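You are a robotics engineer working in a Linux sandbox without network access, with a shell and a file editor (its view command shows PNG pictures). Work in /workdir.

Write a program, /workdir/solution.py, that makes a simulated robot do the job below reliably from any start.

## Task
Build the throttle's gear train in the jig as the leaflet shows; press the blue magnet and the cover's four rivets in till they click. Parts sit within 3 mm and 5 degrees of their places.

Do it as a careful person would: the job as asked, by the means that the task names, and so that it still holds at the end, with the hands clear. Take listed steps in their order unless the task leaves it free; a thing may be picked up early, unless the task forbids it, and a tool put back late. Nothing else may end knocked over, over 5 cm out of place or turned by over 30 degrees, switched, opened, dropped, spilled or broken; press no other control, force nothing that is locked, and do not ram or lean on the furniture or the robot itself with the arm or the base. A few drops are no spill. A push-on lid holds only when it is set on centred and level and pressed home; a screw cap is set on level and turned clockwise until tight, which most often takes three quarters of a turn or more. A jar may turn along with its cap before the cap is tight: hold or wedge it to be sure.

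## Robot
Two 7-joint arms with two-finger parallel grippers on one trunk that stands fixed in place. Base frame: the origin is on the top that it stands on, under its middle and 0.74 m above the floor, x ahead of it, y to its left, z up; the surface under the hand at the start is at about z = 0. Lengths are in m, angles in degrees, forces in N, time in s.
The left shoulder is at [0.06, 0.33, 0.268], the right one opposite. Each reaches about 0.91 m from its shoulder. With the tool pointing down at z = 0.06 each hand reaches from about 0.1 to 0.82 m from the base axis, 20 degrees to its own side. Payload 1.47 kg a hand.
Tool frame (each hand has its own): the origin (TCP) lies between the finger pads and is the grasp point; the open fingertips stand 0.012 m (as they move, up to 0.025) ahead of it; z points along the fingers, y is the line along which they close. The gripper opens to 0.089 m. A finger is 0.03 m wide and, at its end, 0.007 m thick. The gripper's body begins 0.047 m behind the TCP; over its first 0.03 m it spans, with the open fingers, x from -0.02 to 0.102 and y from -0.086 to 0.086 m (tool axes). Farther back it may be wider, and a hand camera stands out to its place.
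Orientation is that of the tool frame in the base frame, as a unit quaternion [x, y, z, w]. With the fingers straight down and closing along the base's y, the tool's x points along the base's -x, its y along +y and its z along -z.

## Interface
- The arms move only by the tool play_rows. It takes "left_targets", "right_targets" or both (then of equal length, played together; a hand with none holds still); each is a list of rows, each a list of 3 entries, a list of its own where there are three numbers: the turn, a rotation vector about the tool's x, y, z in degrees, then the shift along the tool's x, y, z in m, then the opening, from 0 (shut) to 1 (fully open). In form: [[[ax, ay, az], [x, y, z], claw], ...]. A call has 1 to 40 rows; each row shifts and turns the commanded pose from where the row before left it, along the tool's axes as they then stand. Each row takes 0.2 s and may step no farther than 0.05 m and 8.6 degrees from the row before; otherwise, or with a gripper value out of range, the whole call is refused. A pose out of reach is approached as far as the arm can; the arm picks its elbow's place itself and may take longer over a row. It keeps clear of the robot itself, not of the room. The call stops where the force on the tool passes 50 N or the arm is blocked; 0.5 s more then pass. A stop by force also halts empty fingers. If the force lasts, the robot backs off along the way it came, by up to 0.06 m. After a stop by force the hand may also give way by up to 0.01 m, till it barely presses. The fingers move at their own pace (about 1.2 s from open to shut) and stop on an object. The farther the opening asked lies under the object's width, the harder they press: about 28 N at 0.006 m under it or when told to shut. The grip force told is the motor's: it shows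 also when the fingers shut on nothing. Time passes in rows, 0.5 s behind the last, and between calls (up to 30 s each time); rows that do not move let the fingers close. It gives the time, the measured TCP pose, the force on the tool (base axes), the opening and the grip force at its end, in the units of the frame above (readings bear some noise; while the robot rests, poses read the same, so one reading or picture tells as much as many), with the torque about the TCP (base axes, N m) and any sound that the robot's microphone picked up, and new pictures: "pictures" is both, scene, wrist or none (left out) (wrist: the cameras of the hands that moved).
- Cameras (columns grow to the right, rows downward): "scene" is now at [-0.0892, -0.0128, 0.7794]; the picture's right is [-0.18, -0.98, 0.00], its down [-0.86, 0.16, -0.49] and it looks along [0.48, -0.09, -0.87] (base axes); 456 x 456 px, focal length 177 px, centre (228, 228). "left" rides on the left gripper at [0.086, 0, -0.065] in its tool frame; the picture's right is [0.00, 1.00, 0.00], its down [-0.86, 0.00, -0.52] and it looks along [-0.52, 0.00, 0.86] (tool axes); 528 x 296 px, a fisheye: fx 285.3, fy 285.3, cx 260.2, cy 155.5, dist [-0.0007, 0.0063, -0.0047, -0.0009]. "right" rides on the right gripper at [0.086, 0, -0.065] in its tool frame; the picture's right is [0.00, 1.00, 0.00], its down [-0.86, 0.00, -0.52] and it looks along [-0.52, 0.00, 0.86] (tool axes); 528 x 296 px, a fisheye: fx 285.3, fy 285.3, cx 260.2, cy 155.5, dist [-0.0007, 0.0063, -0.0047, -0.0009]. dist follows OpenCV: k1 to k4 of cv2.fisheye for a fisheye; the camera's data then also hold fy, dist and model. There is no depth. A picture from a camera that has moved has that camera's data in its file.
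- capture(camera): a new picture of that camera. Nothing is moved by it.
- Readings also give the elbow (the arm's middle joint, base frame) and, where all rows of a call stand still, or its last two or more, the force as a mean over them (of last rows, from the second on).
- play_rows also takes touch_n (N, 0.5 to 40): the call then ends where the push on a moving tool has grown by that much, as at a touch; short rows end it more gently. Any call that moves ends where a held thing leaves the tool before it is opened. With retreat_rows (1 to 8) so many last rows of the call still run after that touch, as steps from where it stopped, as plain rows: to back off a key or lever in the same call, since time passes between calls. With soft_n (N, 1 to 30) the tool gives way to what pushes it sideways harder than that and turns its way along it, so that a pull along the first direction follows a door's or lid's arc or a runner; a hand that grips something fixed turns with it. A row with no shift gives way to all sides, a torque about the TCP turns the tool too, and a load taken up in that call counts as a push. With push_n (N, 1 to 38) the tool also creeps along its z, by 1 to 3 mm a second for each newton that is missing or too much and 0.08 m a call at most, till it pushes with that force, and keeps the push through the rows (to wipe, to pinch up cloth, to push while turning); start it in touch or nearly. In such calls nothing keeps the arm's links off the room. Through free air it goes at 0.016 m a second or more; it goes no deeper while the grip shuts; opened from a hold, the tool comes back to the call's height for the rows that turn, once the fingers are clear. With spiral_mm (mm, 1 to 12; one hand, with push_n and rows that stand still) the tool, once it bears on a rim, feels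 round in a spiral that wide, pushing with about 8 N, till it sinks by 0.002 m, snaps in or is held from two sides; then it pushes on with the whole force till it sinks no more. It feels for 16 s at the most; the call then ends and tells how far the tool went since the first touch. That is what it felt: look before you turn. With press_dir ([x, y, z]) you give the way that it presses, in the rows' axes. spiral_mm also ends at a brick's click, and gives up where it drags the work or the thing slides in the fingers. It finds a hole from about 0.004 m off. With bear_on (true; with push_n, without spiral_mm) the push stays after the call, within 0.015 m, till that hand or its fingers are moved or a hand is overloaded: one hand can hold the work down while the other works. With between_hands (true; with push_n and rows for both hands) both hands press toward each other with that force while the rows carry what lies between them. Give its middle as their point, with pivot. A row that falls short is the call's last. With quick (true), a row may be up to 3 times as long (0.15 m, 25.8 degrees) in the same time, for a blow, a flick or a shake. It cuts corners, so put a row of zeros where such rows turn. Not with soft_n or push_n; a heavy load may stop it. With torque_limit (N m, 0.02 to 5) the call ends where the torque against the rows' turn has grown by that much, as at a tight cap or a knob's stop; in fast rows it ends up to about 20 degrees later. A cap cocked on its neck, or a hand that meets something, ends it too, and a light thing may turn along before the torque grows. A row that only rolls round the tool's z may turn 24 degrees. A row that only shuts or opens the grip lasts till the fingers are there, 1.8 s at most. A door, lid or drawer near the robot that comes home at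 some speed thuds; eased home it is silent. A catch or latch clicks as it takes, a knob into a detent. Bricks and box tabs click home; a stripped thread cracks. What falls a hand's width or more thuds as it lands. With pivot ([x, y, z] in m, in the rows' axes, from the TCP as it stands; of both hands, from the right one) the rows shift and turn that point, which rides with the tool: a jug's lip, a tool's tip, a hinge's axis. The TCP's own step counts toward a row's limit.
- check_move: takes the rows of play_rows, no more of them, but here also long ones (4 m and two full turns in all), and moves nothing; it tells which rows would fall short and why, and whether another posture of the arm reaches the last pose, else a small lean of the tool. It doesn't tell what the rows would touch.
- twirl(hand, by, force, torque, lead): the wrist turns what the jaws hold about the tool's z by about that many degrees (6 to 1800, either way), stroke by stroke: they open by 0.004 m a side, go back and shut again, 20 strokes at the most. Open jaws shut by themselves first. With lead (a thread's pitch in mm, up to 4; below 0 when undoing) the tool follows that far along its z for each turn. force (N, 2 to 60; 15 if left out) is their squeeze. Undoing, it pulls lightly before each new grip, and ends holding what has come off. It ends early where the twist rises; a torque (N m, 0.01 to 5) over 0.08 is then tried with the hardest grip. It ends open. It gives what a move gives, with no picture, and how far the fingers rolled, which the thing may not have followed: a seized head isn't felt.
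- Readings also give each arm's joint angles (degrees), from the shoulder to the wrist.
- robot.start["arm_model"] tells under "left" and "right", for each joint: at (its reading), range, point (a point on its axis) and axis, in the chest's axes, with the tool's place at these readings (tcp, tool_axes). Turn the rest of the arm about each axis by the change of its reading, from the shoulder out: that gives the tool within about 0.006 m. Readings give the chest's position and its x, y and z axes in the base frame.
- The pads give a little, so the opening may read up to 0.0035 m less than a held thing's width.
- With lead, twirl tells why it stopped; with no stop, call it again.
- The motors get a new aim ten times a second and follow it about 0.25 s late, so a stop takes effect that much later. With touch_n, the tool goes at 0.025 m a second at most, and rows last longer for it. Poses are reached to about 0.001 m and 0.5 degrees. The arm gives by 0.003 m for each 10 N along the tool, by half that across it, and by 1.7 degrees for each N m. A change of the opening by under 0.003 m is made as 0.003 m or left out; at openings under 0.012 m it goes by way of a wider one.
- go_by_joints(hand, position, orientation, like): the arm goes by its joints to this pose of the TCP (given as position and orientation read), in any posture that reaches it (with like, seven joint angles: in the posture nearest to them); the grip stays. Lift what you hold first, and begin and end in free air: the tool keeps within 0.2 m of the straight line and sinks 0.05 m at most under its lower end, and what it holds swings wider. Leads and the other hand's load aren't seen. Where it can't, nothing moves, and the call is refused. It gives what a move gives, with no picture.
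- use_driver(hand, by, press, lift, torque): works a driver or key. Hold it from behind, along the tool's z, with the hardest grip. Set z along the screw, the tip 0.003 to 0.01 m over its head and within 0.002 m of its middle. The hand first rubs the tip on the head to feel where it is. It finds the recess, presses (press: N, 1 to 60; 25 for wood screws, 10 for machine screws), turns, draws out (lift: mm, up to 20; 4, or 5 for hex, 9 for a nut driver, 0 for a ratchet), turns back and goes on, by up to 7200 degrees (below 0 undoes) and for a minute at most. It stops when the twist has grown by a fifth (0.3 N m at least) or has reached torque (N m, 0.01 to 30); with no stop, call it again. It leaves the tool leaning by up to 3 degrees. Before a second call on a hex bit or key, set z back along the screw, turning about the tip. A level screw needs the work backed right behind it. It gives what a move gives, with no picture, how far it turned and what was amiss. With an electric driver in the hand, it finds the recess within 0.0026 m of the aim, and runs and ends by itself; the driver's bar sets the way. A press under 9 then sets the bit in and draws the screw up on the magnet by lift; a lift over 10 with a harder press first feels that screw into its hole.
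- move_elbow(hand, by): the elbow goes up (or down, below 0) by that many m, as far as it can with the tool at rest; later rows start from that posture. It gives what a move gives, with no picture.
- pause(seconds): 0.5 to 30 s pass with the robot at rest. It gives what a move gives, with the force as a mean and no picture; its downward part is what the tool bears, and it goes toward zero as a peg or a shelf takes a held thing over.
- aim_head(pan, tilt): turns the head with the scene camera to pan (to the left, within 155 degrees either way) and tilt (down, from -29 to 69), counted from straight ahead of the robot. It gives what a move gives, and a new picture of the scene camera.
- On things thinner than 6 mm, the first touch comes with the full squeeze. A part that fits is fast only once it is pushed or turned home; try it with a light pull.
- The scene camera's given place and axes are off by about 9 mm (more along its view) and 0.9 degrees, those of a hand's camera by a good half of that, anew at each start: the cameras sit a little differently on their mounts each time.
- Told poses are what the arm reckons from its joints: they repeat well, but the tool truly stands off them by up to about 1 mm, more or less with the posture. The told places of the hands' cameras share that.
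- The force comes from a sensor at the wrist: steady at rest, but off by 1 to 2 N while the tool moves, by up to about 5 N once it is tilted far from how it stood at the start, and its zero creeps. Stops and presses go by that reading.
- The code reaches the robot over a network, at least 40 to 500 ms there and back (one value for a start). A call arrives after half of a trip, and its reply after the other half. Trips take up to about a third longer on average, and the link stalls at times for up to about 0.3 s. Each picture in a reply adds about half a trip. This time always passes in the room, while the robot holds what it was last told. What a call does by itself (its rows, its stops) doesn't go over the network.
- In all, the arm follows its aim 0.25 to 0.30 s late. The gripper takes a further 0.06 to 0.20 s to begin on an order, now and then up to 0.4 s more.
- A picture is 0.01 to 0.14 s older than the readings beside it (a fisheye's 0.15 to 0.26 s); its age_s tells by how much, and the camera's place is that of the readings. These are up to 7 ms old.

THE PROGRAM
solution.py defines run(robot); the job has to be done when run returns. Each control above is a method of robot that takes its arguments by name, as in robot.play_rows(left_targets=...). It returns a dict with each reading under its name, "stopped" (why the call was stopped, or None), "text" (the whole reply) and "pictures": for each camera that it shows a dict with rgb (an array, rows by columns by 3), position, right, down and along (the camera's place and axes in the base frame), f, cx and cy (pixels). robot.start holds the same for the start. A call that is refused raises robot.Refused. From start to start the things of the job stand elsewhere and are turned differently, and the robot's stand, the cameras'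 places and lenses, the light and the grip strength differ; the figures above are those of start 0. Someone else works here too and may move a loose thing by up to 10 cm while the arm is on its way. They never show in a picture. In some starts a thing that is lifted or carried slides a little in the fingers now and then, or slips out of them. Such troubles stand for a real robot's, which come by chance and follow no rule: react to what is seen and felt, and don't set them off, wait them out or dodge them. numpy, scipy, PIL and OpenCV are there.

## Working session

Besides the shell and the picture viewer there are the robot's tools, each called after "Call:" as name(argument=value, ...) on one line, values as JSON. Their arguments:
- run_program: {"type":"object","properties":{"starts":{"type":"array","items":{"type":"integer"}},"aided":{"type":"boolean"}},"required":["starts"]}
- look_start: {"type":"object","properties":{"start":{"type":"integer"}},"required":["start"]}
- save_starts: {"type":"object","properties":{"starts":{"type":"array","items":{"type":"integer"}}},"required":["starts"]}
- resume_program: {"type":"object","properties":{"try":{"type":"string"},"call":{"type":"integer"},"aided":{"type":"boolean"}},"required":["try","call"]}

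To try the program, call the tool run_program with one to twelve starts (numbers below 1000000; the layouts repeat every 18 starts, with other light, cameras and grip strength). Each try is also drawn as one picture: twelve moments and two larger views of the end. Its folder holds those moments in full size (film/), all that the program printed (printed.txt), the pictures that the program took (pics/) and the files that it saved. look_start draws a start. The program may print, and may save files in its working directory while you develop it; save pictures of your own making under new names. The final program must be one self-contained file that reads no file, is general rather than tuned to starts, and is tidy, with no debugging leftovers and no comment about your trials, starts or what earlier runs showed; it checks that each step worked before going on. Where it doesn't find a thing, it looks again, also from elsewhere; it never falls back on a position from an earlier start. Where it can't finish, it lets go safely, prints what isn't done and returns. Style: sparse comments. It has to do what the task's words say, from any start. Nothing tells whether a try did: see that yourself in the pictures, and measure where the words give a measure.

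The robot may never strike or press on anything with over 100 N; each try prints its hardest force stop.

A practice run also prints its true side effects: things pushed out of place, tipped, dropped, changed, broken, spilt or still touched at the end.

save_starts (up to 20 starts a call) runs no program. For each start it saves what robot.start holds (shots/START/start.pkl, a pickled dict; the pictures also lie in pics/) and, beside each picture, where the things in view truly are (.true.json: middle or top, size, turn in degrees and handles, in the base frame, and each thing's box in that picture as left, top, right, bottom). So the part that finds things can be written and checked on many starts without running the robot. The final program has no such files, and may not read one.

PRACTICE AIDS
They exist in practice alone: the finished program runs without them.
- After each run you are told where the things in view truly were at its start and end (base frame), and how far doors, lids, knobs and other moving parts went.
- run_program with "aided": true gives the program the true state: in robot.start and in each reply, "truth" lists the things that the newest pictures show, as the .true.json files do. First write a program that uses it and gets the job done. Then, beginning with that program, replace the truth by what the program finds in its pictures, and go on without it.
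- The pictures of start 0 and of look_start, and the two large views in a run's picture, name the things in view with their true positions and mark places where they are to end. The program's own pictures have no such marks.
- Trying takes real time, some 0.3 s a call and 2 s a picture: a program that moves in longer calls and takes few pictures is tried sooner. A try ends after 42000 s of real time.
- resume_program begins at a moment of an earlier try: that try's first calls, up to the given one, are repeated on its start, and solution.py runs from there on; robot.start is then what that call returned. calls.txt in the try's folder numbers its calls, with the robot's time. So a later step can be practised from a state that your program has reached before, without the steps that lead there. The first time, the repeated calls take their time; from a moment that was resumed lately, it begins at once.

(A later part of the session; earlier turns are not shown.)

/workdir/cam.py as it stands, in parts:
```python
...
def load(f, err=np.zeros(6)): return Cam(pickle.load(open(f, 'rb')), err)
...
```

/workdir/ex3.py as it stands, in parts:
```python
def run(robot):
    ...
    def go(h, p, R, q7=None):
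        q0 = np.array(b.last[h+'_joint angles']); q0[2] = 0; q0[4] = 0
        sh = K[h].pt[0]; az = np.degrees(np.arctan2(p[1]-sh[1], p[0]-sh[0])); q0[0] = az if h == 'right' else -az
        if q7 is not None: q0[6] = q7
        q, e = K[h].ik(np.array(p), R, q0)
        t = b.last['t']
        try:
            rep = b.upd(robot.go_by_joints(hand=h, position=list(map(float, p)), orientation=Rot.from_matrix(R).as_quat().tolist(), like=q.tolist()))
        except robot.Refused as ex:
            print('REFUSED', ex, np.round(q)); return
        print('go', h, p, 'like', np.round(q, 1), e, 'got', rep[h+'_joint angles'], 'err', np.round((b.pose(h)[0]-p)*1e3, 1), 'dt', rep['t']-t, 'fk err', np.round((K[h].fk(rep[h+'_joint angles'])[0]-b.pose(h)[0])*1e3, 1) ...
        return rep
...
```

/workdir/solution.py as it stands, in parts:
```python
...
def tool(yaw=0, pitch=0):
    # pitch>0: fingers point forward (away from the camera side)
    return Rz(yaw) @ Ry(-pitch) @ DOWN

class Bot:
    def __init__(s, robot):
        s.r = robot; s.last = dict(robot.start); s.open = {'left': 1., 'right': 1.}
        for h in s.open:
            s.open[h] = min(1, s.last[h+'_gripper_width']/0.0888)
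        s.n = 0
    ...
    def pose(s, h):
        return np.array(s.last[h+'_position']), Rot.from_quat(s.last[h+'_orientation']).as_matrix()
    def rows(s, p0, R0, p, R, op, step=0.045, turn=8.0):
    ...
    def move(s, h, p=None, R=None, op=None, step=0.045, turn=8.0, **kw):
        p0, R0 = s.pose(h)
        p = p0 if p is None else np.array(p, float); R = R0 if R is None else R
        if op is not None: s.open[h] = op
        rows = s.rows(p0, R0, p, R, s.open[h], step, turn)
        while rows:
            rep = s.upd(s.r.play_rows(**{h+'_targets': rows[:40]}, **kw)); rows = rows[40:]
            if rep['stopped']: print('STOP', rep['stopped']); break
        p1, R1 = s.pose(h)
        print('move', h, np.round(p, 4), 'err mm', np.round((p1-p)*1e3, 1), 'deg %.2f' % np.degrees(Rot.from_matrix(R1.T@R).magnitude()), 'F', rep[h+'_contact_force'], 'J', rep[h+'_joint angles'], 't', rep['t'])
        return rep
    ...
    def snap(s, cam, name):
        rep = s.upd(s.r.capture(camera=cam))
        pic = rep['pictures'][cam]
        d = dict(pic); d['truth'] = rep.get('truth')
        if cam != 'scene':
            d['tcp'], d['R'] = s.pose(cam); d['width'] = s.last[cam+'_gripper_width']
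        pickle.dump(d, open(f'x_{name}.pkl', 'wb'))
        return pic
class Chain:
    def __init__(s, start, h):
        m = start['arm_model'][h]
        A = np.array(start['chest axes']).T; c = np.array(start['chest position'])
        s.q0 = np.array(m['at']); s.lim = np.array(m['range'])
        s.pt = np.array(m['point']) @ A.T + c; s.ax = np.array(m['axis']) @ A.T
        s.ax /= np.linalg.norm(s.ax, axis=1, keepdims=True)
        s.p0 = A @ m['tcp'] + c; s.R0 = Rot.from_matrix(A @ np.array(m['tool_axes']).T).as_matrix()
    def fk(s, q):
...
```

```bash
cd /workdir
mkdir -p src; cat > src/a_core.py <<'EOF'
"""Assembles the throttle's gear train: motor, axle, spring, gear, magnet, idler, cover, rivets."""
import cv2
import numpy as np
from scipy import ndimage as ndi
from scipy.optimize import least_squares
from scipy.spatial.transform import Rotation as Rot

MM = 1e-3
UP = np.array([0.0, 0.0, 1.0])
HANDS = ('left', 'right')


class Trouble(Exception):
    """A step did not work and may be tried again."""


# ---------------------------------------------------------------- geometry

def mm(*v):
    return np.array(v, float) * MM


def unit(v):
    v = np.asarray(v, float)
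    return v / (np.linalg.norm(v, axis=-1, keepdims=True) + 1e-12)


def norm(v):
    return float(np.linalg.norm(v))


def turn(axis, degrees):
    return Rot.from_rotvec(unit(axis) * np.radians(degrees)).as_matrix()


def angle(a, b):
    return float(np.degrees(np.arccos(np.clip(unit(a) @ unit(b), -1, 1))))


def heading(v):
    return float(np.degrees(np.arctan2(v[1], v[0])))


def swing(a, b):
    """The shortest rotation that takes direction a to direction b."""
    axis = np.cross(a, b)
    if norm(axis) < 1e-9:
        axis = np.cross(a, [0.6, 0.8, 0.0])
    return turn(axis, angle(a, b))


class Pose:
    def __init__(self, p=(0, 0, 0), R=np.eye(3)):
        self.p, self.R = np.array(p, float), np.array(R, float)

    def __matmul__(self, other):
        if isinstance(other, Pose):
            return Pose(self.p + self.R @ other.p, self.R @ other.R)
        return np.asarray(other, float) @ self.R.T + self.p

    def inv(self):
        return Pose(-self.R.T @ self.p, self.R.T)

    def moved(self, shift):
        return Pose(self.p + shift, self.R)

    def turned(self, R, about):
        return Pose(about + R @ (self.p - about), R @ self.R)

    def angle_to(self, other):
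        return float(np.degrees(Rot.from_matrix(self.R.T @ other.R).magnitude()))

    @property
    def axis(self):
        return self.R[:, 2]


def flat(x, y, yaw=0.0, z=0.0):
    return Pose([x, y, z], turn(UP, yaw))


def tool_axes(yaw, pitch=0.0, roll=0.0):
    """Fingers down at zero; with pitch they point away from the camera's side."""
    return turn(UP, yaw) @ turn([0, 1, 0], -pitch) @ turn([1, 0, 0], roll) @ np.diag([-1.0, 1.0, -1.0])


def ring(centre, radius, n=24):
    a = np.arange(n) * 2 * np.pi / n
    out = np.stack([np.cos(a), np.sin(a), 0 * a], -1)
    return np.asarray(centre) + radius * out, out


def prism(x, y, z0, z1, hx=0.0, hy=0.0, r=0.0, yaw=0.0):
    """An upright box of half sides hx, hy, grown sideways by r; all in mm."""
    return Pose(mm(x, y, (z0 + z1) / 2), turn(UP, yaw)), mm(hx, hy, (z1 - z0) / 2, r)


def placed(pose, prisms):
    return [(pose @ frame, size) for frame, size in prisms]


def distance(prisms, points, radii=0.0, reach=0.05):
    """Signed distance of each ball to the nearest prism, exact up to reach."""
    shape = points.shape[:-1]
    pts = points.reshape(-1, 3)
    rad = np.broadcast_to(radii, shape).reshape(-1)
    best = np.full(len(pts), reach)
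    for frame, size in prisms:
        off = pts - frame.p
        near = np.flatnonzero(np.einsum('ij,ij->i', off, off) < (norm(size[:3]) + size[3] + rad + reach) ** 2)
        if len(near):
            q = np.abs(off[near] @ frame.R) - size[:3]
            side = np.hypot(*np.maximum(q[:, :2], 0).T) + np.minimum(q[:, :2].max(1), 0) - size[3]
            d = np.hypot(np.maximum(side, 0), np.maximum(q[:, 2], 0)) + np.minimum(np.maximum(side, q[:, 2]), 0)
            best[near] = np.minimum(best[near], d - rad[near])
    return best.reshape(shape)


def hidden(prisms, eye, points, gap=1.5 * MM):
    """Tells for each point whether a prism stands between it and the eye."""
    out = np.zeros(len(points), bool)
    length = np.linalg.norm(eye - points, axis=1)
    for frame, size in prisms:
        o = (points - frame.p) @ frame.R
        d = unit(eye - points) @ frame.R
        d[np.abs(d) < 1e-9] = 1e-9
        half = size[:3] + [size[3], size[3], 0]
        a, b = (-half - o) / d, (half - o) / d
        t0 = np.maximum(np.minimum(a, b).max(1), gap)
        t1 = np.minimum(np.maximum(a, b).min(1), length)
        hit = np.flatnonzero((t0 < t1) & ~out)
        if len(hit) and size[3] > 0:
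            t = t0[hit, None] + (t1 - t0)[hit, None] * np.linspace(0, 1, 15)
            q = np.abs(o[hit, None, :2] + t[..., None] * d[hit, None, :2]) - size[:2]
            hit = hit[(np.linalg.norm(np.maximum(q, 0), axis=-1) < size[3]).any(1)]
        out[hit] = True
    return out


# ---------------------------------------------------------------- cameras

class View:
    """A hand camera's picture; the mount's error is shared with the arm and refined there."""

    def __init__(self, picture, mount, tool, width):
        self.rgb = picture['rgb']
        self.focal = np.array([picture['f'], picture.get('fy', picture['f'])])
        self.centre = np.array([picture['cx'], picture['cy']])
        self.dist = np.array(picture['dist'])
        axes = np.array([picture['right'], picture['down'], picture['along']]).T
        self.told = Pose(picture['position'], Rot.from_matrix(axes).as_matrix())
        self.mount, self.tool, self.width = mount, tool, width
        self.size = np.array(self.rgb.shape[1::-1])
        self.maps = {}

    def pose(self, error=None):
        e = self.mount if error is None else error
        return self.told @ Pose(e[:3], Rot.from_rotvec(e[3:]).as_matrix())

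    @property
    def eye(self):
        return self.told @ self.mount[:3]

    def _stretch(self, t):
        k, t2 = self.dist, t * t
        return 1 + t2 * (k[0] + t2 * (k[1] + t2 * (k[2] + t2 * k[3])))

    def project(self, points, error=None):
        q = self.pose(error).inv() @ points
        r = np.hypot(q[..., 0], q[..., 1]) + 1e-12
        t = np.arctan2(r, q[..., 2])
        return q[..., :2] * (t * self._stretch(np.minimum(t, 1.3)) / r)[..., None] * self.focal + self.centre

    def rays(self, uv):
        xy = (np.asarray(uv, float) - self.centre) / self.focal
        td = np.linalg.norm(xy, axis=-1, keepdims=True) + 1e-12
        t = td
        for _ in range(4):
            t = td / self._stretch(t)
        return np.concatenate([np.sin(t) * xy / td, np.cos(t)], -1) @ self.pose().R.T

    def on_level(self, uv, z):
        d = self.rays(uv)
        return self.eye + d * (z - self.eye[2]) / np.minimum(d[..., 2:], -1e-3)

    def inside(self, uv, border=3):
        return ((uv > border) & (uv < self.size - 1 - border)).all(-1)

    def sample(self, image, points):
        uv = self.project(points).astype(np.float32)
        return cv2.remap(image, uv[..., 0], uv[..., 1], cv2.INTER_LINEAR, borderMode=cv2.BORDER_REPLICATE)

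    def edges(self, image, uv, normal, reach):
        """Where the image rises most steeply along each normal, and how steeply."""
        s = np.arange(-reach - 0.75, reach + 0.76, 0.25)
        q = (uv[:, None] + s[:, None] * normal[:, None])
        v = ndi.map_coordinates(ndi.spline_filter(image, output=np.float32), [q[..., 1], q[..., 0]],
                                prefilter=False, mode='nearest')
        g = v[:, 4:] - v[:, :-4]
        i, k = g[:, 1:-1].argmax(1) + 1, np.arange(len(uv))
        a, b, c = g[k, i - 1], g[k, i], g[k, i + 1]
        off = s[i + 2] + 0.25 * np.clip(0.5 * (a - c) / np.minimum(a - 2 * b + c, -1e-9), -1, 1)
        return uv + off[:, None] * normal, b * ((b >= a) & (b >= c) & self.inside(uv))

    def normals(self, points, along, outward):
        uv = self.project(points)
        t = self.project(points + 1e-4 * along) - uv
        n = unit(np.stack([t[:, 1], -t[:, 0]], -1))
        return uv, n * np.sign(((self.project(points + 1e-4 * outward) - uv) * n).sum(1))[:, None]


def plane_grid(pose, half_x, half_y, step):
    x, y = np.meshgrid(np.arange(-half_x, half_x + step / 2, step),
                       np.arange(-half_y, half_y + step / 2, step), indexing='ij')
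    return pose @ np.stack([x, y, 0 * x], -1)


# ---------------------------------------------------------------- the arm

FULL_OPEN = 0.0888
CAMERA = Pose([0.086, 0, -0.065], [[0, -0.857, -0.516], [1, 0, 0], [0, -0.516, 0.857]])


def tip_reach(width):
    """How far the fingertips stand ahead of the TCP at this opening."""
    return MM * float(np.interp(width / MM, [0, 8, 18, 27, 40, 53, 71, 89],
                                [24.4, 25.0, 25.2, 25.0, 24.2, 22.6, 18.5, 12.3]))


def finger_prisms(width):
    w, tip = width / MM / 2, tip_reach(width) / MM
    return [prism(0, s * (w + t / 2), tip - back, tip - front, 15, t / 2)
            for s in (-1, 1) for t, front, back in ((6.5, 0, 10), (12.5, 10, 37), (18, 37, 60))]


def hand_balls(width):
    """Balls (x, y, z, radius) that stand for the gripper, in the tool frame."""
    w, tip = width / MM / 2, tip_reach(width) / MM
    knee = np.array([np.interp(2 * w, [0, 35, 89], v) for v in ([48, 62, 80], [-44, -49, -67])])
    balls = []
    for s in (-1, 1):
        for x in np.linspace(-13.5, 13.5, 9):
            balls += [(x, s * (w + y), tip - z, 1.5) for y in (1.5, 5) for z in (1.5, 5, 8.5)]
        for x in np.linspace(-12, 12, 5):
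            balls += [(x, s * (w + y), tip - z, 3) for y in (3, 9.5) for z in (13, 19, 25, 31, 37)]
        root = np.array([w + 9, tip - 42])
        for f in np.linspace(0, 1, 6):
            y, z = root + f * (knee - root)
            balls += [(0, s * y, z, 8)] + [(x, s * ((w + 6) * (1 - f) + 18 * f), root[1] - f * 25, 7) for x in (-8, 8)]
        balls += [(0, s * (knee[0] + 50) / 2, (knee[1] - 85) / 2, 8)]
    for z, hx in ((-55, 13), (-68, 16), (-85, 20), (-105, 24), (-125, 27), (-145, 29)):
        balls += [(x, y, z, 9) for x in (-hx, 0, hx) for y in np.linspace(-45, 45, 7)]
    balls += [(x, y, z, 10) for x, z in ((84, -72), (97, -66), (103, -80), (90, -86)) for y in (-5, 5)]
    balls += [(x, 0, -120 + 0.66 * (x - 37), 9) for x in (45, 60, 75)]
    balls += [(0, 0, z, 44) for z in (-175, -205, -235, -262)]
    return np.array(balls) * MM


class Chain:
    """Kinematics of one arm, for many postures at once."""

    def __init__(self, start, hand):
        model = start['arm_model'][hand]
        chest = Pose(start['chest position'], np.array(start['chest axes']).T)
        self.rest, self.limits = np.array(model['at']), np.array(model['range'])
        self.points, self.axes = chest @ model['point'], unit(np.array(model['axis']) @ chest.R.T)
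        self.tool = chest @ Pose(model['tcp'], Rot.from_matrix(np.array(model['tool_axes']).T).as_matrix())
        self.cross = np.cross(np.eye(3), self.axes[:, None])
        self.shoulder = self.points[0]

    def forward(self, q):
        a = np.radians(np.atleast_2d(q) - self.rest)[..., None, None]
        steps = np.eye(3) + np.sin(a) * self.cross + (1 - np.cos(a)) * (self.cross @ self.cross)
        R, t = np.broadcast_to(np.eye(3), (len(a), 3, 3)), np.zeros((len(a), 3))
        points, axes = [], []
        for i in range(7):
            points.append(R @ self.points[i] + t)
            axes.append(R @ self.axes[i])
            R = R @ steps[:, i]
            t = points[-1] - R @ self.points[i]
        return R @ self.tool.p + t, R @ self.tool.R, np.stack(points, 1), np.stack(axes, 1)

    def pose(self, q):
        p, R, _, _ = self.forward(q)
        return Pose(p[0], R[0])

    def solve(self, poses, seeds, rounds=30):
        """Joint angles for the poses, the third joint held near its seed, and their strain."""
        goal_p, goal_R = np.array([x.p for x in poses]), np.array([x.R for x in poses])
        q = np.array(seeds, float)
        third = q[:, 2].copy()
        for k in range(rounds):
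            p, R, points, axes = self.forward(q)
            error = np.hstack([goal_p - p, 0.3 * Rot.from_matrix(goal_R @ R.transpose(0, 2, 1)).as_rotvec()])
            J = np.concatenate([np.cross(axes, p[:, None] - points), 0.3 * axes], 2)
            inverse = J @ np.linalg.inv(J.transpose(0, 2, 1) @ J + 1e-4 * np.eye(6))
            pull = np.zeros_like(q)
            if k < rounds - 6:
                pull[:, 2] = 0.6 * (third - q[:, 2])
            step = pull + (inverse @ (np.degrees(error) - (pull[:, None] @ J)[:, 0])[..., None])[..., 0]
            q += step * np.minimum(1, 30 / (np.abs(step).max(1, keepdims=True) + 1e-9))
        q[:, 0::2] = (q[:, 0::2] + 180) % 360 - 180
        return q, np.where(np.linalg.norm(error, axis=1) < 3e-4, self.strain(q), np.inf)

    def strain(self, q):
        """Low for an easy posture with the elbow up, infinite at a joint's limit."""
        room = np.minimum(q - self.limits[:, 0], self.limits[:, 1] - q)
        tight = (np.maximum(0, 1 - room / [50, 30, 50, 15, 40, 30, 55]) ** 2).sum(1)
        cost = 3 * tight + (q[:, 2] / 70) ** 2 + (q[:, 4] / 130) ** 2 + np.maximum(0, 1 - q[:, 3] / 50) ** 2 * 6
        cost += np.maximum(0, 1 - np.abs(q[:, 5]) / 20) ** 2 + 0.3 * (q[:, 5] < 0)
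        return np.where((room > [8, 6, 8, 3, 8, 6, 8]).all(1), cost, np.inf)

    def postures(self, poses):
        """For each pose a few postures and their strains."""
        options = [(0, 0, 50), (45, 0, 50), (-45, 0, 50), (0, 100, 60), (0, -100, 60), (0, 0, -40)]
        seeds = []
        for pose in poses:
            wrist = pose.p - 0.25 * pose.axis - self.shoulder
            first = heading(wrist) * np.sign(self.axes[0, 2])
            seeds += [[first, 0, third, 130, fifth, sixth, 0] for third, fifth, sixth in options]
        seeds = np.array(seeds, float)
        goals = [pose for pose in poses for _ in options]
        _, R, _, axes = self.forward(seeds)
        want = np.array([g.R[:, 1] for g in goals])
        seeds[:, 6] = np.degrees(np.arctan2((np.cross(R[:, :, 1], want) * axes[:, 6]).sum(1),
                                            (R[:, :, 1] * want).sum(1)))
        q, cost = self.solve(goals, seeds)
        return q.reshape(len(poses), -1, 7), cost.reshape(len(poses), -1)

    def link_balls(self, q):
        """Centres of balls along upper arm, forearm and wrist, and their radii."""
        p, R, points, axes = self.forward(q)
        shoulder, elbow, wrist = points[:, 1], points[:, 3], points[:, 5]
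        flange = p - 0.25 * R[:, :, 2]
        bend = wrist + axes[:, 4] * (((elbow - wrist) * axes[:, 4]).sum(1, keepdims=True) * 0.65)
        runs = [(shoulder, elbow, 5, 0.075), (elbow, bend, 3, 0.07), (bend, wrist, 5, 0.052), (wrist, flange, 3, 0.05)]
        centres = [a + f * (b - a) for a, b, n, _ in runs for f in np.linspace(0, 1, n + 1)[1:]]
        centres += [wrist + s * 0.035 * axes[:, 5] for s in (-1, 1)]
        return np.stack(centres, 1), np.array([r for _, _, n, r in runs for _ in range(n)] + [0.05, 0.05])


class Arm:
    def __init__(self, robot, hand, readings):
        self.robot, self.hand, self.readings = robot, hand, readings
        self.chain = Chain(robot.start, hand)
        self.mount = np.zeros(6)
        self.aim = self.pose
        self.opening = self.width
        self.held = None

    def read(self, name):
        return np.array(self.readings[f'{self.hand}_{name}'], float)

    @property
    def pose(self):
        return Pose(self.read('position'), Rot.from_quat(self.read('orientation')).as_matrix())

    @property
    def joints(self):
        return self.read('joint angles')

    @property
    def width(self):
        return float(self.read('gripper_width'))

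    @property
    def force(self):
        return self.read('contact_force')

    def call(self, control, **arguments):
        reply = getattr(self.robot, control)(**arguments)
        self.readings.update(reply)
        return reply

    def play(self, rows, **options):
        return self.call('play_rows', **{f'{self.hand}_targets': rows}, **options)

    def row(self, rotation=(0, 0, 0), shift=(0, 0, 0)):
        return [[float(v) for v in rotation], [float(v) for v in shift], min(1.0, self.opening / FULL_OPEN)]

    def line(self, goal, step=0.03, **options):
        """Moves the tool straight to the goal."""
        start = self.aim
        rotation = Rot.from_matrix(start.R.T @ goal.R).as_rotvec()
        n = int(np.clip(np.ceil(max(norm(goal.p - start.p) / step, np.degrees(norm(rotation)) / 7)), 1, 40))
        rows = [self.row(np.degrees(rotation) / n,
                         (goal.p - start.p) / n @ start.R @ Rot.from_rotvec(rotation * i / n).as_matrix())
                for i in range(n)]
        reply = self.play(rows, **options)
        self.aim = self.pose if reply['stopped'] else goal
        return reply

    def settle(self, goal, within=0.3 * MM, tries=5):
        """Moves in free air till the measured pose is the goal."""
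        if norm(goal.p - self.aim.p) > 2 * MM or goal.angle_to(self.aim) > 1:
            if self.line(goal)['stopped']:
                raise Trouble('the hand met something')
        for _ in range(tries):
            miss, askew = goal.p - self.pose.p, self.pose.angle_to(goal) > 0.6
            if norm(miss * [1, 1, 0.5]) < within and not askew:
                break
            R = goal.R @ self.pose.R.T @ self.aim.R if askew else self.aim.R
            if self.line(Pose(self.aim.p + miss * (1 if norm(miss) > 1.2 * MM else 0.7), R))['stopped']:
                raise Trouble('the hand met something')
        if norm(goal.p - self.pose.p) > 2.5 * MM:
            raise Trouble('a pose is out of reach')
        if norm(self.aim.p - self.pose.p) > 1.5 * MM or self.aim.angle_to(self.pose) > 1:
            self.aim = self.pose

    def swing_to(self, q):
        goal = self.chain.pose(q)
        try:
            reply = self.call('go_by_joints', hand=self.hand, position=goal.p.tolist(),
                              orientation=Rot.from_matrix(goal.R).as_quat().tolist(), like=[float(v) for v in q])
        except self.robot.Refused as refusal:
            raise Trouble(f'a move was refused: {refusal}')
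        self.aim = self.pose if reply['stopped'] else goal
        if reply['stopped'] or norm(self.pose.p - goal.p) > 5 * MM:
            self.aim = self.pose
            raise Trouble('the arm did not get there')

    def grip(self, width):
        self.opening = width
        return self.play([self.row()])

    def look(self):
        picture = self.call('capture', camera=self.hand)['pictures'][self.hand]
        return View(picture, self.mount, self.pose, self.width)
EOF
cat > build.sh <<'EOF'
#!/bin/bash
cd /workdir; (for f in src/*.py; do cat $f; echo; echo; done; [ -n "$1" ] && cat "$@") | python3 -c "import sys;print(sys.stdin.read().rstrip())" > solution.py; python3 -m py_compile solution.py
EOF
chmod +x build.sh; cat > t4.py <<'EOF'
import pickle,time
exec(open('src/a_core.py').read())
st=pickle.load(open('shots/6/start.pkl','rb'))
for h in HANDS:
    ch=Chain(st,h); s=1 if h=='left' else -1
    print(h, ch.pose(st[h+'_joint angles']).p, st[h+'_position'])
    for x,y in [(0.2,0.12),(0.42,0.12),(0.42,0.38),(0.24,0.42),(0.12,0.15)]:
        poses=[]
        for yaw in range(0,360,45):
            R=tool_axes(yaw*s,-31); poses.append(Pose(np.array([x,y*s,0.45])-R@CAMERA.p,R))
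        t=time.time(); q,c=ch.postures(poses)
        print(x,y,np.round(c.min(1),2),round(time.time()-t,3))
    for x,y,z in [(0.047,0.094,0.027),(0.058,0.136,0.03),(0.072,0.162,0.026),(0.166,0.317,0.03),(0.167,0.404,0.03),(0.128,0.242,0.026),(0.36,-0.15,0.15),(0.36,0.15,0.15)]:
        poses=[Pose([x,y*s,z],tool_axes(yaw*s)) for yaw in range(0,360,45)]
        q,c=ch.postures(poses); i=np.unravel_index(c.argmin(),c.shape)
        print(x,y,np.round(c.min(1),2),np.round(q[i]))
EOF
python3 t4.py
```

```text
left [0.32323885 0.22111958 0.37928666] [0.3232, 0.221, 0.3795]
0.2 0.12 [0.42 0.04 0.04 0.01 0.05 0.15 1.08 2.29] 0.02
0.42 0.12 [0.98 0.06 0.06 0.01 0.03 0.06 0.25 1.61] 0.014
0.42 0.38 [2.44 1.09 0.05 0.06 0.   0.04 0.05 0.51] 0.015
0.24 0.42 [0.85 1.14 0.34 0.04 0.04 0.04 0.05 0.33] 0.014
0.12 0.15 [0.32 0.04 0.06 0.05 0.04 0.33 1.   0.75] 0.014
0.047 0.094 [1.3  1.3  1.3  1.3  1.3  1.37 2.47 1.37] [ 93. -18.  -0. 176.  -0.  22.  48.]
0.058 0.136 [inf inf inf inf inf inf inf inf] [ 91. -31.   0. 184.  -0.  27. -89.]
0.072 0.162 [inf inf inf inf inf inf inf inf] [ 86. -41.   0. 190.  -0.  32. -94.]
0.166 0.317 [inf inf inf inf inf inf inf inf] [   7. -126.    0.  205.    0.  102. -173.]
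0.167 0.404 [inf inf inf inf inf inf inf inf] [-35. -95.   0. 201.  -0.  75. 145.]
0.128 0.242 [inf inf inf inf inf inf inf inf] [  52. -122.    0.  205.    0.   97. -128.]
0.36 -0.15 [0.   0.   0.   0.   0.   0.   0.6  1.43] [ 58.  23.   0. 101.   0.  57. 103.]
0.36 0.15 [0.59 0.   0.   0.   0.   0.   0.   1.29] [ 31. -17.   0. 148.  -0.  49. -59.]
right [ 0.38433701 -0.07408554  0.29047682] [0.3844, -0.0738, 0.2904]
0.2 0.12 [0.42 0.04 0.04 0.01 0.05 0.15 1.08 2.28] 0.014
0.42 0.12 [0.98 0.06 0.06 0.01 0.03 0.06 0.26 1.61] 0.014
0.42 0.38 [2.44 1.09 0.05 0.06 0.   0.04 0.05 0.51] 0.014
0.24 0.42 [0.85 1.13 0.34 0.04 0.04 0.04 0.05 0.33] 0.015
0.12 0.15 [0.31 0.04 0.06 0.05 0.04 0.33 1.   0.74] 0.014
0.047 0.094 [1.29 1.28 1.28 1.28 1.29 1.36 2.46 1.37] [ 93. -18.   0. 176.   0.  22.   3.]
0.058 0.136 [inf inf inf inf inf inf inf inf] [ 91. -31.   0. 184.  -0.  27. -89.]
0.072 0.162 [inf inf inf inf inf inf inf inf] [ 86. -41.   0. 189.  -0.  32. -94.]
0.166 0.317 [inf inf inf inf inf inf inf inf] [   7. -126.   -0.  205.   -0.  102. -173.]
0.167 0.404 [inf inf inf inf inf inf inf inf] [-35. -97.  -0. 201.  -0.  76. 145.]
0.128 0.242 [inf inf inf inf inf inf inf inf] [  52. -121.   -0.  205.   -0.   97. -128.]
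0.36 -0.15 [0.   0.   0.   0.   0.   0.   0.6  1.43] [ 58.  22.  -0. 101.   0.  57. 103.]
0.36 0.15 [0.59 0.   0.   0.   0.   0.   0.   1.28] [ 31. -17.  -0. 148.  -0.  49.  76.]
```

```bash
cd /workdir
cat > src/b_cell.py <<'EOF'
# ---------------------------------------------------------------- the things of the job

# The jig's frame lies on the bench under the throttle shaft; its y runs to the motor's pocket.
FLOOR, POST_TOP, BOSS_TOP, SHAFT_TOP = 77, 99, 85, 114
AXLE_Y, MOTOR_Y = 36, 62
POSTS = [(-52.15, 0), (-43.15, MOTOR_Y), (43.15, MOTOR_Y), (52.15, 0)]
JIG_HOLES = [(x, y, POST_TOP, 3.28) for x, y in POSTS] + [(0, AXLE_Y, BOSS_TOP, 3.2), (0, MOTOR_Y, FLOOR, 15.3)]


def egg(z0, z1, big, small):
    """The housing's outline: round at both ends and tapered between them."""
    slope = np.degrees(np.arcsin((big - small) / MOTOR_Y))
    half = MOTOR_Y / 2 * np.cos(np.radians(slope))
    return ([prism(0, 0, z0, z1, r=big), prism(0, MOTOR_Y, z0, z1, r=small)]
            + [prism(s * (big - small) / 2, MOTOR_Y / 2, z0, z1, 0, half, small, s * slope) for s in (-1, 1)])


JIG = (egg(68, FLOOR, 37, 28) + egg(FLOOR, 83, 32, 23)
       + [prism(x, y, 70, POST_TOP, r=6.5) for x, y in POSTS]
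       + [prism(0, y, 70, FLOOR, abs(x), 0, 8.5) for x, y in POSTS[:2]]
       + [prism(0, 0, FLOOR, SHAFT_TOP, r=4.3), prism(0, 0, FLOOR, 87, r=11.3),
          prism(0, AXLE_Y, FLOOR, BOSS_TOP, r=5.5), prism(0, MOTOR_Y, 12, 70, r=20),
          prism(0, 0, 12, 70, 52, 26), prism(52, 0, 12, 74, 10, 35), prism(0, 30, 0, 12, 68, 86)])
MAST = [prism(0, 0, 0, 60, r=52), prism(-40, 0, 0, 800, 50, 5, 20)]
UNKNOWN = [prism(700, 0, 0, 268, 300, 800), prism(260, 0, 0, 120, 140, 600)]


class Cell:
    """Both arms and what is known to stand around them."""

    def __init__(self, robot):
        self.readings = dict(robot.start)
        self.arms = {hand: Arm(robot, hand, self.readings) for hand in HANDS}
        self.jig = None
        self.fixtures = {'unknown': UNKNOWN}
        self.parts = []

    def other(self, arm):
        return self.arms['left' if arm.hand == 'right' else 'right']

    def solids(self, without=()):
        out = MAST + [p for prisms in self.fixtures.values() for p in prisms]
        for part in self.parts:
            if part.pose is not None and part not in without:
                out = out + part.prisms()
        return out

    def bases(self):
        return [prism(*arm.chain.shoulder[:2] / MM, 0, 200, r=64) for arm in self.arms.values()]

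    def hand_room(self, poses, width, without=(), bench=True):
        """The gripper's least distance from the things around it, for each pose."""
        balls = hand_balls(width)
        points = np.array([pose @ balls[:, :3] for pose in poses])
        room = distance(self.solids(without) + self.bases(), points, balls[:, 3], 0.02)
        if bench:
            room = np.minimum(room, points[..., 2] - balls[:, 3])
        return room.min(1)

    def arm_room(self, arm, q, other_q=None):
        """The least distance of the arm's links from the things and of all of it from the robot."""
        links, radii = arm.chain.link_balls(q)
        room = np.minimum(distance(self.solids(), links, radii), links[..., 2] - radii).min(1)
        p, R, _, _ = arm.chain.forward(q)
        coarse = mm((0, 0, 0, 35), (0, 35, -60, 45), (0, -35, -60, 45), (0, 0, -120, 58), (90, 0, -78, 28),
                    (0, 0, -190, 45))
        hand = p[:, None] + coarse[:, :3] @ R.transpose(0, 2, 1)
        mine, my_radii = np.concatenate([links, hand], 1), np.r_[radii, coarse[:, 3]]

        def gap(a, ra, b, rb):
            return (np.linalg.norm(a[:, :, None] - b[:, None], axis=-1) - ra[:, None] - rb).min((1, 2))

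        other = self.other(arm)
        other_q = other.joints if other_q is None else other_q
        theirs = np.vstack([other.chain.link_balls(other_q)[0][0], other.chain.pose(other_q) @ coarse[:, :3],
                            other.chain.shoulder])
        room = np.minimum(room, gap(mine, my_radii, theirs[None], np.r_[my_radii, 0.095]) - 0.01)
        own = np.concatenate([np.broadcast_to(arm.chain.shoulder, (len(p), 1, 3)), links[:, :5]], 1)
        room = np.minimum(room, gap(mine[:, 12:], my_radii[12:], own, np.r_[0.095, radii[:5]]) + 0.01)
        room = np.minimum(room, gap(hand, coarse[:, 3], links[:, 6:11], radii[6:11]) + 0.01)
        return np.minimum(room, distance(self.bases(), links[:, 8:], radii[8:]).min(1) + 0.01)

    def swing_room(self, arm, q0, q1):
        q = np.linspace(q0, q1, int(np.abs(q1 - q0).max() / 3) + 3)
        poses = [Pose(p, R) for p, R in zip(*arm.chain.forward(q)[:2])]
        room = np.minimum(self.hand_room(poses, arm.opening), self.arm_room(arm, q) + 0.01)
        if arm.held:
            outline = arm.held.grasp @ arm.held.outline()
            points = np.array([pose @ outline for pose in poses])
            room = np.minimum(room, np.minimum(distance(self.solids(), points), points[..., 2]).min(1))
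        return room

    def raised(self, arm, q, rise):
        high, cost = arm.chain.solve([arm.chain.pose(q).moved(UP * rise)], [q], 16)
        return high[0] if np.isfinite(cost[0]) else q

    def home(self, arm, near, outward=0.0):
        """A posture with the hand high in front of the shoulder."""
        side = np.sign(arm.chain.shoulder[1])
        ahead = turn(UP, side * outward) @ [0.32, 0, 0.1]
        poses = [Pose(arm.chain.shoulder + ahead, tool_axes(yaw)) for yaw in range(0, 360, 30)]
        q, cost = arm.chain.postures(poses)
        q, cost = q[:, 0], cost[:, 0]
        return q[np.argmin(cost + np.abs(q[:, 6] - near[6]) / 90)]

    def route(self, arm, goal):
        start = arm.joints

        def free(a, b):
            room = self.swing_room(arm, a, b)
            return room.min() > min(0.015, 0.8 * room[0], 0.8 * room[-1])

        if free(start, goal):
            return [goal]
        for rise in (0.06, 0.13, 0.22):
            a, b = self.raised(arm, start, rise), self.raised(arm, goal, rise)
            home = self.home(arm, (start + goal) / 2)
            for stops in ([b], [a], [a, b], [a, home, b]):
                stops = stops + [goal]
                if all(free(x, y) for x, y in zip([start] + stops, stops)):
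                    return stops
        return None

    def travel(self, arm, goal):
        """Brings the arm to a posture; the other arm makes way."""
        self.park(self.other(arm))
        self.follow(arm, goal)

    def follow(self, arm, goal):
        stops = self.route(arm, goal)
        if stops is None:
            raise Trouble('no free way for the arm')
        while stops:
            q = np.linspace(arm.joints, stops[0], 9)
            p = arm.chain.forward(q)[0]
            bow = np.linalg.norm(p - np.linspace(p[0], p[-1], 9), axis=1).max()
            if bow > 0.12 or p[:, 2].min() < min(p[0, 2], p[-1, 2]) - 0.03:
                stops.insert(0, q[4])
            elif np.abs(q[-1] - q[0]).max() > 0.3:
                arm.swing_to(stops.pop(0))
            else:
                stops.pop(0)

    def parking(self, arm):
        return self.home(arm, np.zeros(7), 50)

    def park(self, arm):
        goal = self.parking(arm)
        if np.abs(arm.joints - goal).max() > 5:
            self.follow(arm, goal)

    def ranked(self, arm, poses, extra):
        """Safe postures for the poses, best first, as (cost, index of the pose, joint angles)."""
        q, cost = arm.chain.postures(poses)
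        index, option = np.nonzero(np.isfinite(cost))
        if not len(index):
            return []
        q = q[index, option]
        room = self.arm_room(arm, q, self.parking(self.other(arm)))
        cost = (cost[index, option] + np.asarray(extra)[index] + np.maximum(0, 0.03 - room) * 60
                + np.abs(q - arm.joints).max(1) / 400)
        return [(cost[k], index[k], q[k]) for k in np.argsort(cost) if room[k] > 0.005]

    def sight(self, view_or_pose, points, width, without=()):
        """Tells for each point whether the fingers and the known things leave it in sight."""
        if isinstance(view_or_pose, View):
            tool, eye = view_or_pose.tool, view_or_pose.eye
        else:
            tool, eye = view_or_pose, view_or_pose @ CAMERA.p
        fingers = [(frame, size + mm(2, 2, 2, 0)) for frame, size in finger_prisms(width)]
        return ~hidden(self.solids(without) + placed(tool, fingers), eye, points)

    def look_at(self, target, distance_to, slants=(0,), arms=None, avoid=(), without=()):
        """Takes a picture centred on the target, from another side than the given eyes."""
        plans = []
        for arm in arms or self.arms.values():
            poses, extra = [], []
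            for k, slant in enumerate(slants):
                for yaw in range(0, 360, 30):
                    R = tool_axes(yaw, slant - 31)
                    eye = target - R @ CAMERA.axis * distance_to
                    poses.append(Pose(eye - R @ CAMERA.p, R))
                    extra.append(0.3 * k + sum(max(0, 1 - angle(eye - target, e - target) / 45) * 6 for e in avoid))
            room = self.hand_room(poses, arm.opening)
            around = ring(target, 0.008, 6)[0]
            keep = [k for k, pose in enumerate(poses) if room[k] > 0.012]
            extra = [extra[k] + 0.4 * (np.abs(arm.joints - self.parking(arm)).max() < 5) + (
                0 if 'unknown' in self.fixtures else 8 * (~self.sight(poses[k], around, arm.width, without)).mean())
                for k in keep]
            if keep:
                plans += [(cost, arm, q) for cost, _, q in self.ranked(arm, [poses[k] for k in keep], extra)[:3]]
        for _, arm, q in sorted(plans, key=lambda plan: plan[0]):
            try:
                self.travel(arm, q)
                return arm.look()
            except Trouble as trouble:
                print('looking:', trouble)
        raise Trouble('no place to look from')
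EOF
cat > ex5.py <<'EOF'
import pickle
def dump(cell, name, view):
    pickle.dump(dict(rgb=view.rgb, focal=view.focal, centre=view.centre, dist=view.dist, told=(view.told.p, view.told.R), tool=(view.tool.p, view.tool.R), width=view.width, mount=view.mount.copy(), hand=[h for h,a in cell.arms.items() if a.mount is view.mount][0], truth=cell.readings.get('truth')), open(f'v_{name}.pkl', 'wb'))
def run(robot):
    cell = Cell(robot)
    for arm in cell.arms.values():
        arm.line(Pose(arm.pose.p*[1,1,0]+UP*0.38, arm.pose.R))
    k = 0
    for h, s in (('left', 1), ('right', -1)):
        arm = cell.arms[h]
        for x, y in [(0.44, 0.3), (0.2, 0.17), (0.44, 0.02)]:
            R = tool_axes(s*(90 if y > 0.1 and x > 0.3 else 180 if x > 0.3 else 20), -31)
            pose = Pose(np.array([x, y*s, 0.43])-R@CAMERA.p, R)
            cell.travel(arm, cell.ranked(arm, [pose], [0])[0][2])
            dump(cell, f'{k}', arm.look()); k += 1
            print(h, arm.joints, cell.readings['t'])
EOF
./build.sh ex5.py
```

```text
(no output)
```

Call:
run_program(starts=[10], aided=true)

```text
start 10: the program crashed; ended at 8 s after 4 calls; force stops 0; side effects: none; picture: runs/007_start10/film.png
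truly, at the start (base frame, m): drive motor middle [0.286, 0.098, 0.032], turned -94.0 degrees; idler axle middle [0.145, 0.138, 0.029], turned -45.0 degrees; coil spring middle [0.398, -0.025, 0.006], turned -32.0 degrees; throttle gear middle [0.177, 0.303, 0.008], turned -136.0 degrees; idler gear middle [0.109, -0.004, 0.014], turned 8.0 degrees; gear cover middle [0.54, -0.205, 0.035], turned 133.0 degrees; magnet rotor middle [0.235, 0.012, 0.007], turned 13.0 degrees; push rivet middle [0.168, -0.138, 0.007], turned -152.0 degrees; push rivet middle [0.458, -0.041, 0.007], turned -93.0 degrees; push rivet middle [0.375, -0.479, 0.007], turned -16.0 degrees; push rivet middle [0.461, -0.15, 0.007], turned 35.0 degrees; gear train leaflet middle [0.593, 0.045, 0.133], turned -48.0 degrees
truly, at the end (base frame, m): drive motor middle [0.286, 0.098, 0.032], turned -94.0 degrees; idler axle middle [0.145, 0.138, 0.029], turned -45.0 degrees; coil spring middle [0.398, -0.025, 0.006], turned -32.0 degrees; throttle gear middle [0.177, 0.303, 0.008], turned -136.0 degrees; idler gear middle [0.109, -0.004, 0.014], turned 8.0 degrees; gear cover middle [0.54, -0.205, 0.035], turned 133.0 degrees; magnet rotor middle [0.235, 0.012, 0.007], turned 13.0 degrees; push rivet middle [0.168, -0.138, 0.007], turned -152.0 degrees; push rivet middle [0.458, -0.041, 0.007], turned -93.0 degrees; push rivet middle [0.375, -0.479, 0.007], turned -16.0 degrees; push rivet middle [0.461, -0.15, 0.007], turned 35.0 degrees; gear train leaflet middle [0.593, 0.045, 0.133], turned -48.0 degrees
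Traceback (most recent call last):
  File "solution.py", line 644, in run
    cell.travel(arm, cell.ranked(arm, [pose], [0])[0][2])
    ~~~~~~~~~~~^^^^^^^^^^^^^^^^^^^^^^^^^^^^^^^^^^^^^^^^^^
  File "solution.py", line 557, in travel
    self.follow(arm, goal)
    ~~~~~~~~~~~^^^^^^^^^^^
  File "solution.py", line 570, in follow
    arm.swing_to(stops.pop(0))
    ~~~~~~~~~~~~^^^^^^^^^^^^^^
  File "solution.py", line 420, in swing_to
    raise Trouble('the arm did not get there')
<run_path>.Trouble: the arm did not get there
```

```bash
cd /workdir; cat > devlog.py <<'EOF'
import pickle, sys, time
_log = open('log.txt', 'w')
_call = Arm.call
_N = [0]
_print = print
def print(*a):
    _print(*a); _print(f'#', *a, file=_log, flush=True)
def note(*a):
    _print(f'#', *a, file=_log, flush=True)
def _r(v, n=1): return np.round(np.array(v, float), n).tolist()
def _logged(self, control, **kw):
    t0 = time.process_time()
    try: rep = _call(self, control, **kw)
    except Exception as e:
        _print('REFUSED', control, e, kw.get('like'), file=_log, flush=True); raise
    _N[0] += 1
    who = sys._getframe(1); names = []
    while who and len(names) < 4:
        if who.f_code.co_name not in ('play', '_look', '_logged'): names.append(who.f_code.co_name)
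        who = who.f_back
    opts = {k: (_r(v, 2) if k in ('press_dir', 'like') else v) for k, v in kw.items() if k not in ('hand', 'position', 'orientation', 'camera') and not k.endswith('targets')}
    rows = kw.get(self.hand + '_targets')
    extra = [l for l in rep['text'].split('\n') if not l.startswith(('t:', 'left_', 'right_', 'chest', 'head pan', 'pictures', 'left joints', 'right joints'))]
    _print(_N[0], f"t{rep['t']} cpu{t0:.0f}", self.hand[0], '<'.join(names), len(rows) if rows else '', opts or '', 'p', _r(self.pose.p*1e3), 'F', _r(self.force), 'w', round(self.width*1e3, 1), 'g', rep.get(self.hand+'_grip_force'), ('J', _r(self.joints, 0)) if control == 'go_by_joints' else '', ' | '.join(extra), file=_log, flush=True)
    return rep
Arm.call = _logged
_look0 = Arm.look
def _look(self):
    view = _look0(self)
    who = sys._getframe(1).f_code.co_name
    if who == 'look_at': who = sys._getframe(2).f_code.co_name
    view.name = f'v_{_N[0]:03d}_{who}'
    pickle.dump(dict(rgb=view.rgb, focal=view.focal, centre=view.centre, dist=view.dist, told=(view.told.p, view.told.R), tool=(view.tool.p, view.tool.R), width=view.width, mount=view.mount.copy(), hand=self.hand, truth=self.readings.get('truth')), open(view.name + '.pkl', 'wb'))
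    return view
Arm.look = _look
EOF
cat > ex5.py <<'EOF'
def run(robot):
    cell = Cell(robot)
    for arm in cell.arms.values():
        arm.line(Pose(arm.pose.p*[1,1,0]+UP*0.38, arm.pose.R))
    for h, s in (('left', 1), ('right', -1)):
        arm = cell.arms[h]
        for x, y in [(0.44, 0.3), (0.2, 0.17), (0.44, 0.02)]:
            R = tool_axes(s*(90 if y > 0.1 and x > 0.3 else 180 if x > 0.3 else 20), -31)
            pose = Pose(np.array([x, y*s, 0.43])-R@CAMERA.p, R)
            cell.travel(arm, cell.ranked(arm, [pose], [0])[0][2])
            arm.look()
EOF
./build.sh devlog.py ex5.py
```

```text
(no output)
```

Call:
run_program(starts=[10], aided=true)

```text
start 10: the program crashed; ended at 8 s after 4 calls; force stops 0; side effects: none; picture: runs/008_start10/film.png
truly, at the start (base frame, m): drive motor middle [0.286, 0.098, 0.032], turned -94.0 degrees; idler axle middle [0.145, 0.138, 0.029], turned -45.0 degrees; coil spring middle [0.398, -0.025, 0.006], turned -32.0 degrees; throttle gear middle [0.177, 0.303, 0.008], turned -136.0 degrees; idler gear middle [0.109, -0.004, 0.014], turned 8.0 degrees; gear cover middle [0.54, -0.205, 0.035], turned 133.0 degrees; magnet rotor middle [0.235, 0.012, 0.007], turned 13.0 degrees; push rivet middle [0.168, -0.138, 0.007], turned -152.0 degrees; push rivet middle [0.458, -0.041, 0.007], turned -93.0 degrees; push rivet middle [0.375, -0.479, 0.007], turned -16.0 degrees; push rivet middle [0.461, -0.15, 0.007], turned 35.0 degrees; gear train leaflet middle [0.593, 0.045, 0.133], turned -48.0 degrees
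truly, at the end (base frame, m): drive motor middle [0.286, 0.098, 0.032], turned -94.0 degrees; idler axle middle [0.145, 0.138, 0.029], turned -45.0 degrees; coil spring middle [0.398, -0.025, 0.006], turned -32.0 degrees; throttle gear middle [0.177, 0.303, 0.008], turned -136.0 degrees; idler gear middle [0.109, -0.004, 0.014], turned 8.0 degrees; gear cover middle [0.54, -0.205, 0.035], turned 133.0 degrees; magnet rotor middle [0.235, 0.012, 0.007], turned 13.0 degrees; push rivet middle [0.168, -0.138, 0.007], turned -152.0 degrees; push rivet middle [0.458, -0.041, 0.007], turned -93.0 degrees; push rivet middle [0.375, -0.479, 0.007], turned -16.0 degrees; push rivet middle [0.461, -0.15, 0.007], turned 35.0 degrees; gear train leaflet middle [0.593, 0.045, 0.133], turned -48.0 degrees
Traceback (most recent call last):
  File "solution.py", line 675, in run
    cell.travel(arm, cell.ranked(arm, [pose], [0])[0][2])
    ~~~~~~~~~~~^^^^^^^^^^^^^^^^^^^^^^^^^^^^^^^^^^^^^^^^^^
  File "solution.py", line 557, in travel
    self.follow(arm, goal)
    ~~~~~~~~~~~^^^^^^^^^^^
  File "solution.py", line 570, in follow
    arm.swing_to(stops.pop(0))
    ~~~~~~~~~~~~^^^^^^^^^^^^^^
  File "solution.py", line 420, in swing_to
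    raise Trouble('the arm did not get there')
<run_path>.Trouble: the arm did not get there
```

```bash
cd /workdir; cat runs/008_start10/log.txt
```

```text
1 t0.9 cpu0 l line<run<<module><_run_code 1  p [378.8, 99.6, 379.7] F [0.0, -0.1, -0.1] w 88.8 g 0.0  
2 t2.0 cpu0 r line<run<<module><_run_code 1  p [334.5, -203.5, 379.7] F [-0.1, 0.1, 0.0] w 88.8 g 0.0  
3 t6.0 cpu0 r swing_to<follow<park<travel  {'like': [-50.0, -29.92, -0.0, 121.73, -0.0, 88.19, 9.99]} p [265.5, -575.1, 368.0] F [-0.3, 0.5, 0.3] w 88.8 g 0.0 ('J', [-50.0, -30.0, -0.0, 122.0, -0.0, 88.0, 10.0]) 
4 t7.9 cpu0 l swing_to<follow<travel<run  {'like': [-19.59, -14.25, -0.05, 118.24, 29.03, 87.76, -113.85]} p [426.8, 236.2, 343.6] F [0.3, 0.3, 0.4] w 88.8 g 0.1 ('J', [10.0, -15.0, -6.0, 114.0, 16.0, 88.0, -124.0]) the left wrist leant on something, up to 73 N | stops so far: 1 | stopped (left hand): the arm was blocked; the commanded pose is now the measured one
```

```bash
cd /workdir; ls runs/008_start10/film; python3 -c "
import pickle,cv2,numpy as np
ims=[pickle.load(open(f'shots/{s}/start.pkl','rb'))['pictures']['scene']['rgb'][...,::-1] for s in (10,7)]
import glob
ims.append(cv2.resize(cv2.imread(sorted(glob.glob('runs/008_start10/film/*'))[-1]),(456,456)))
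cv2.imwrite('v/a.png',cv2.resize(np.hstack(ims),None,fx=1.4,fy=1.4,interpolation=cv2.INTER_CUBIC))"
```

```text
00_0s.png
01_0s.png
02_0s.png
03_6s.png
04_6s.png
05_6s.png
06_6s.png
07_6s.png
08_6s.png
09_8s.png
10_8s.png
11_8s.png
```

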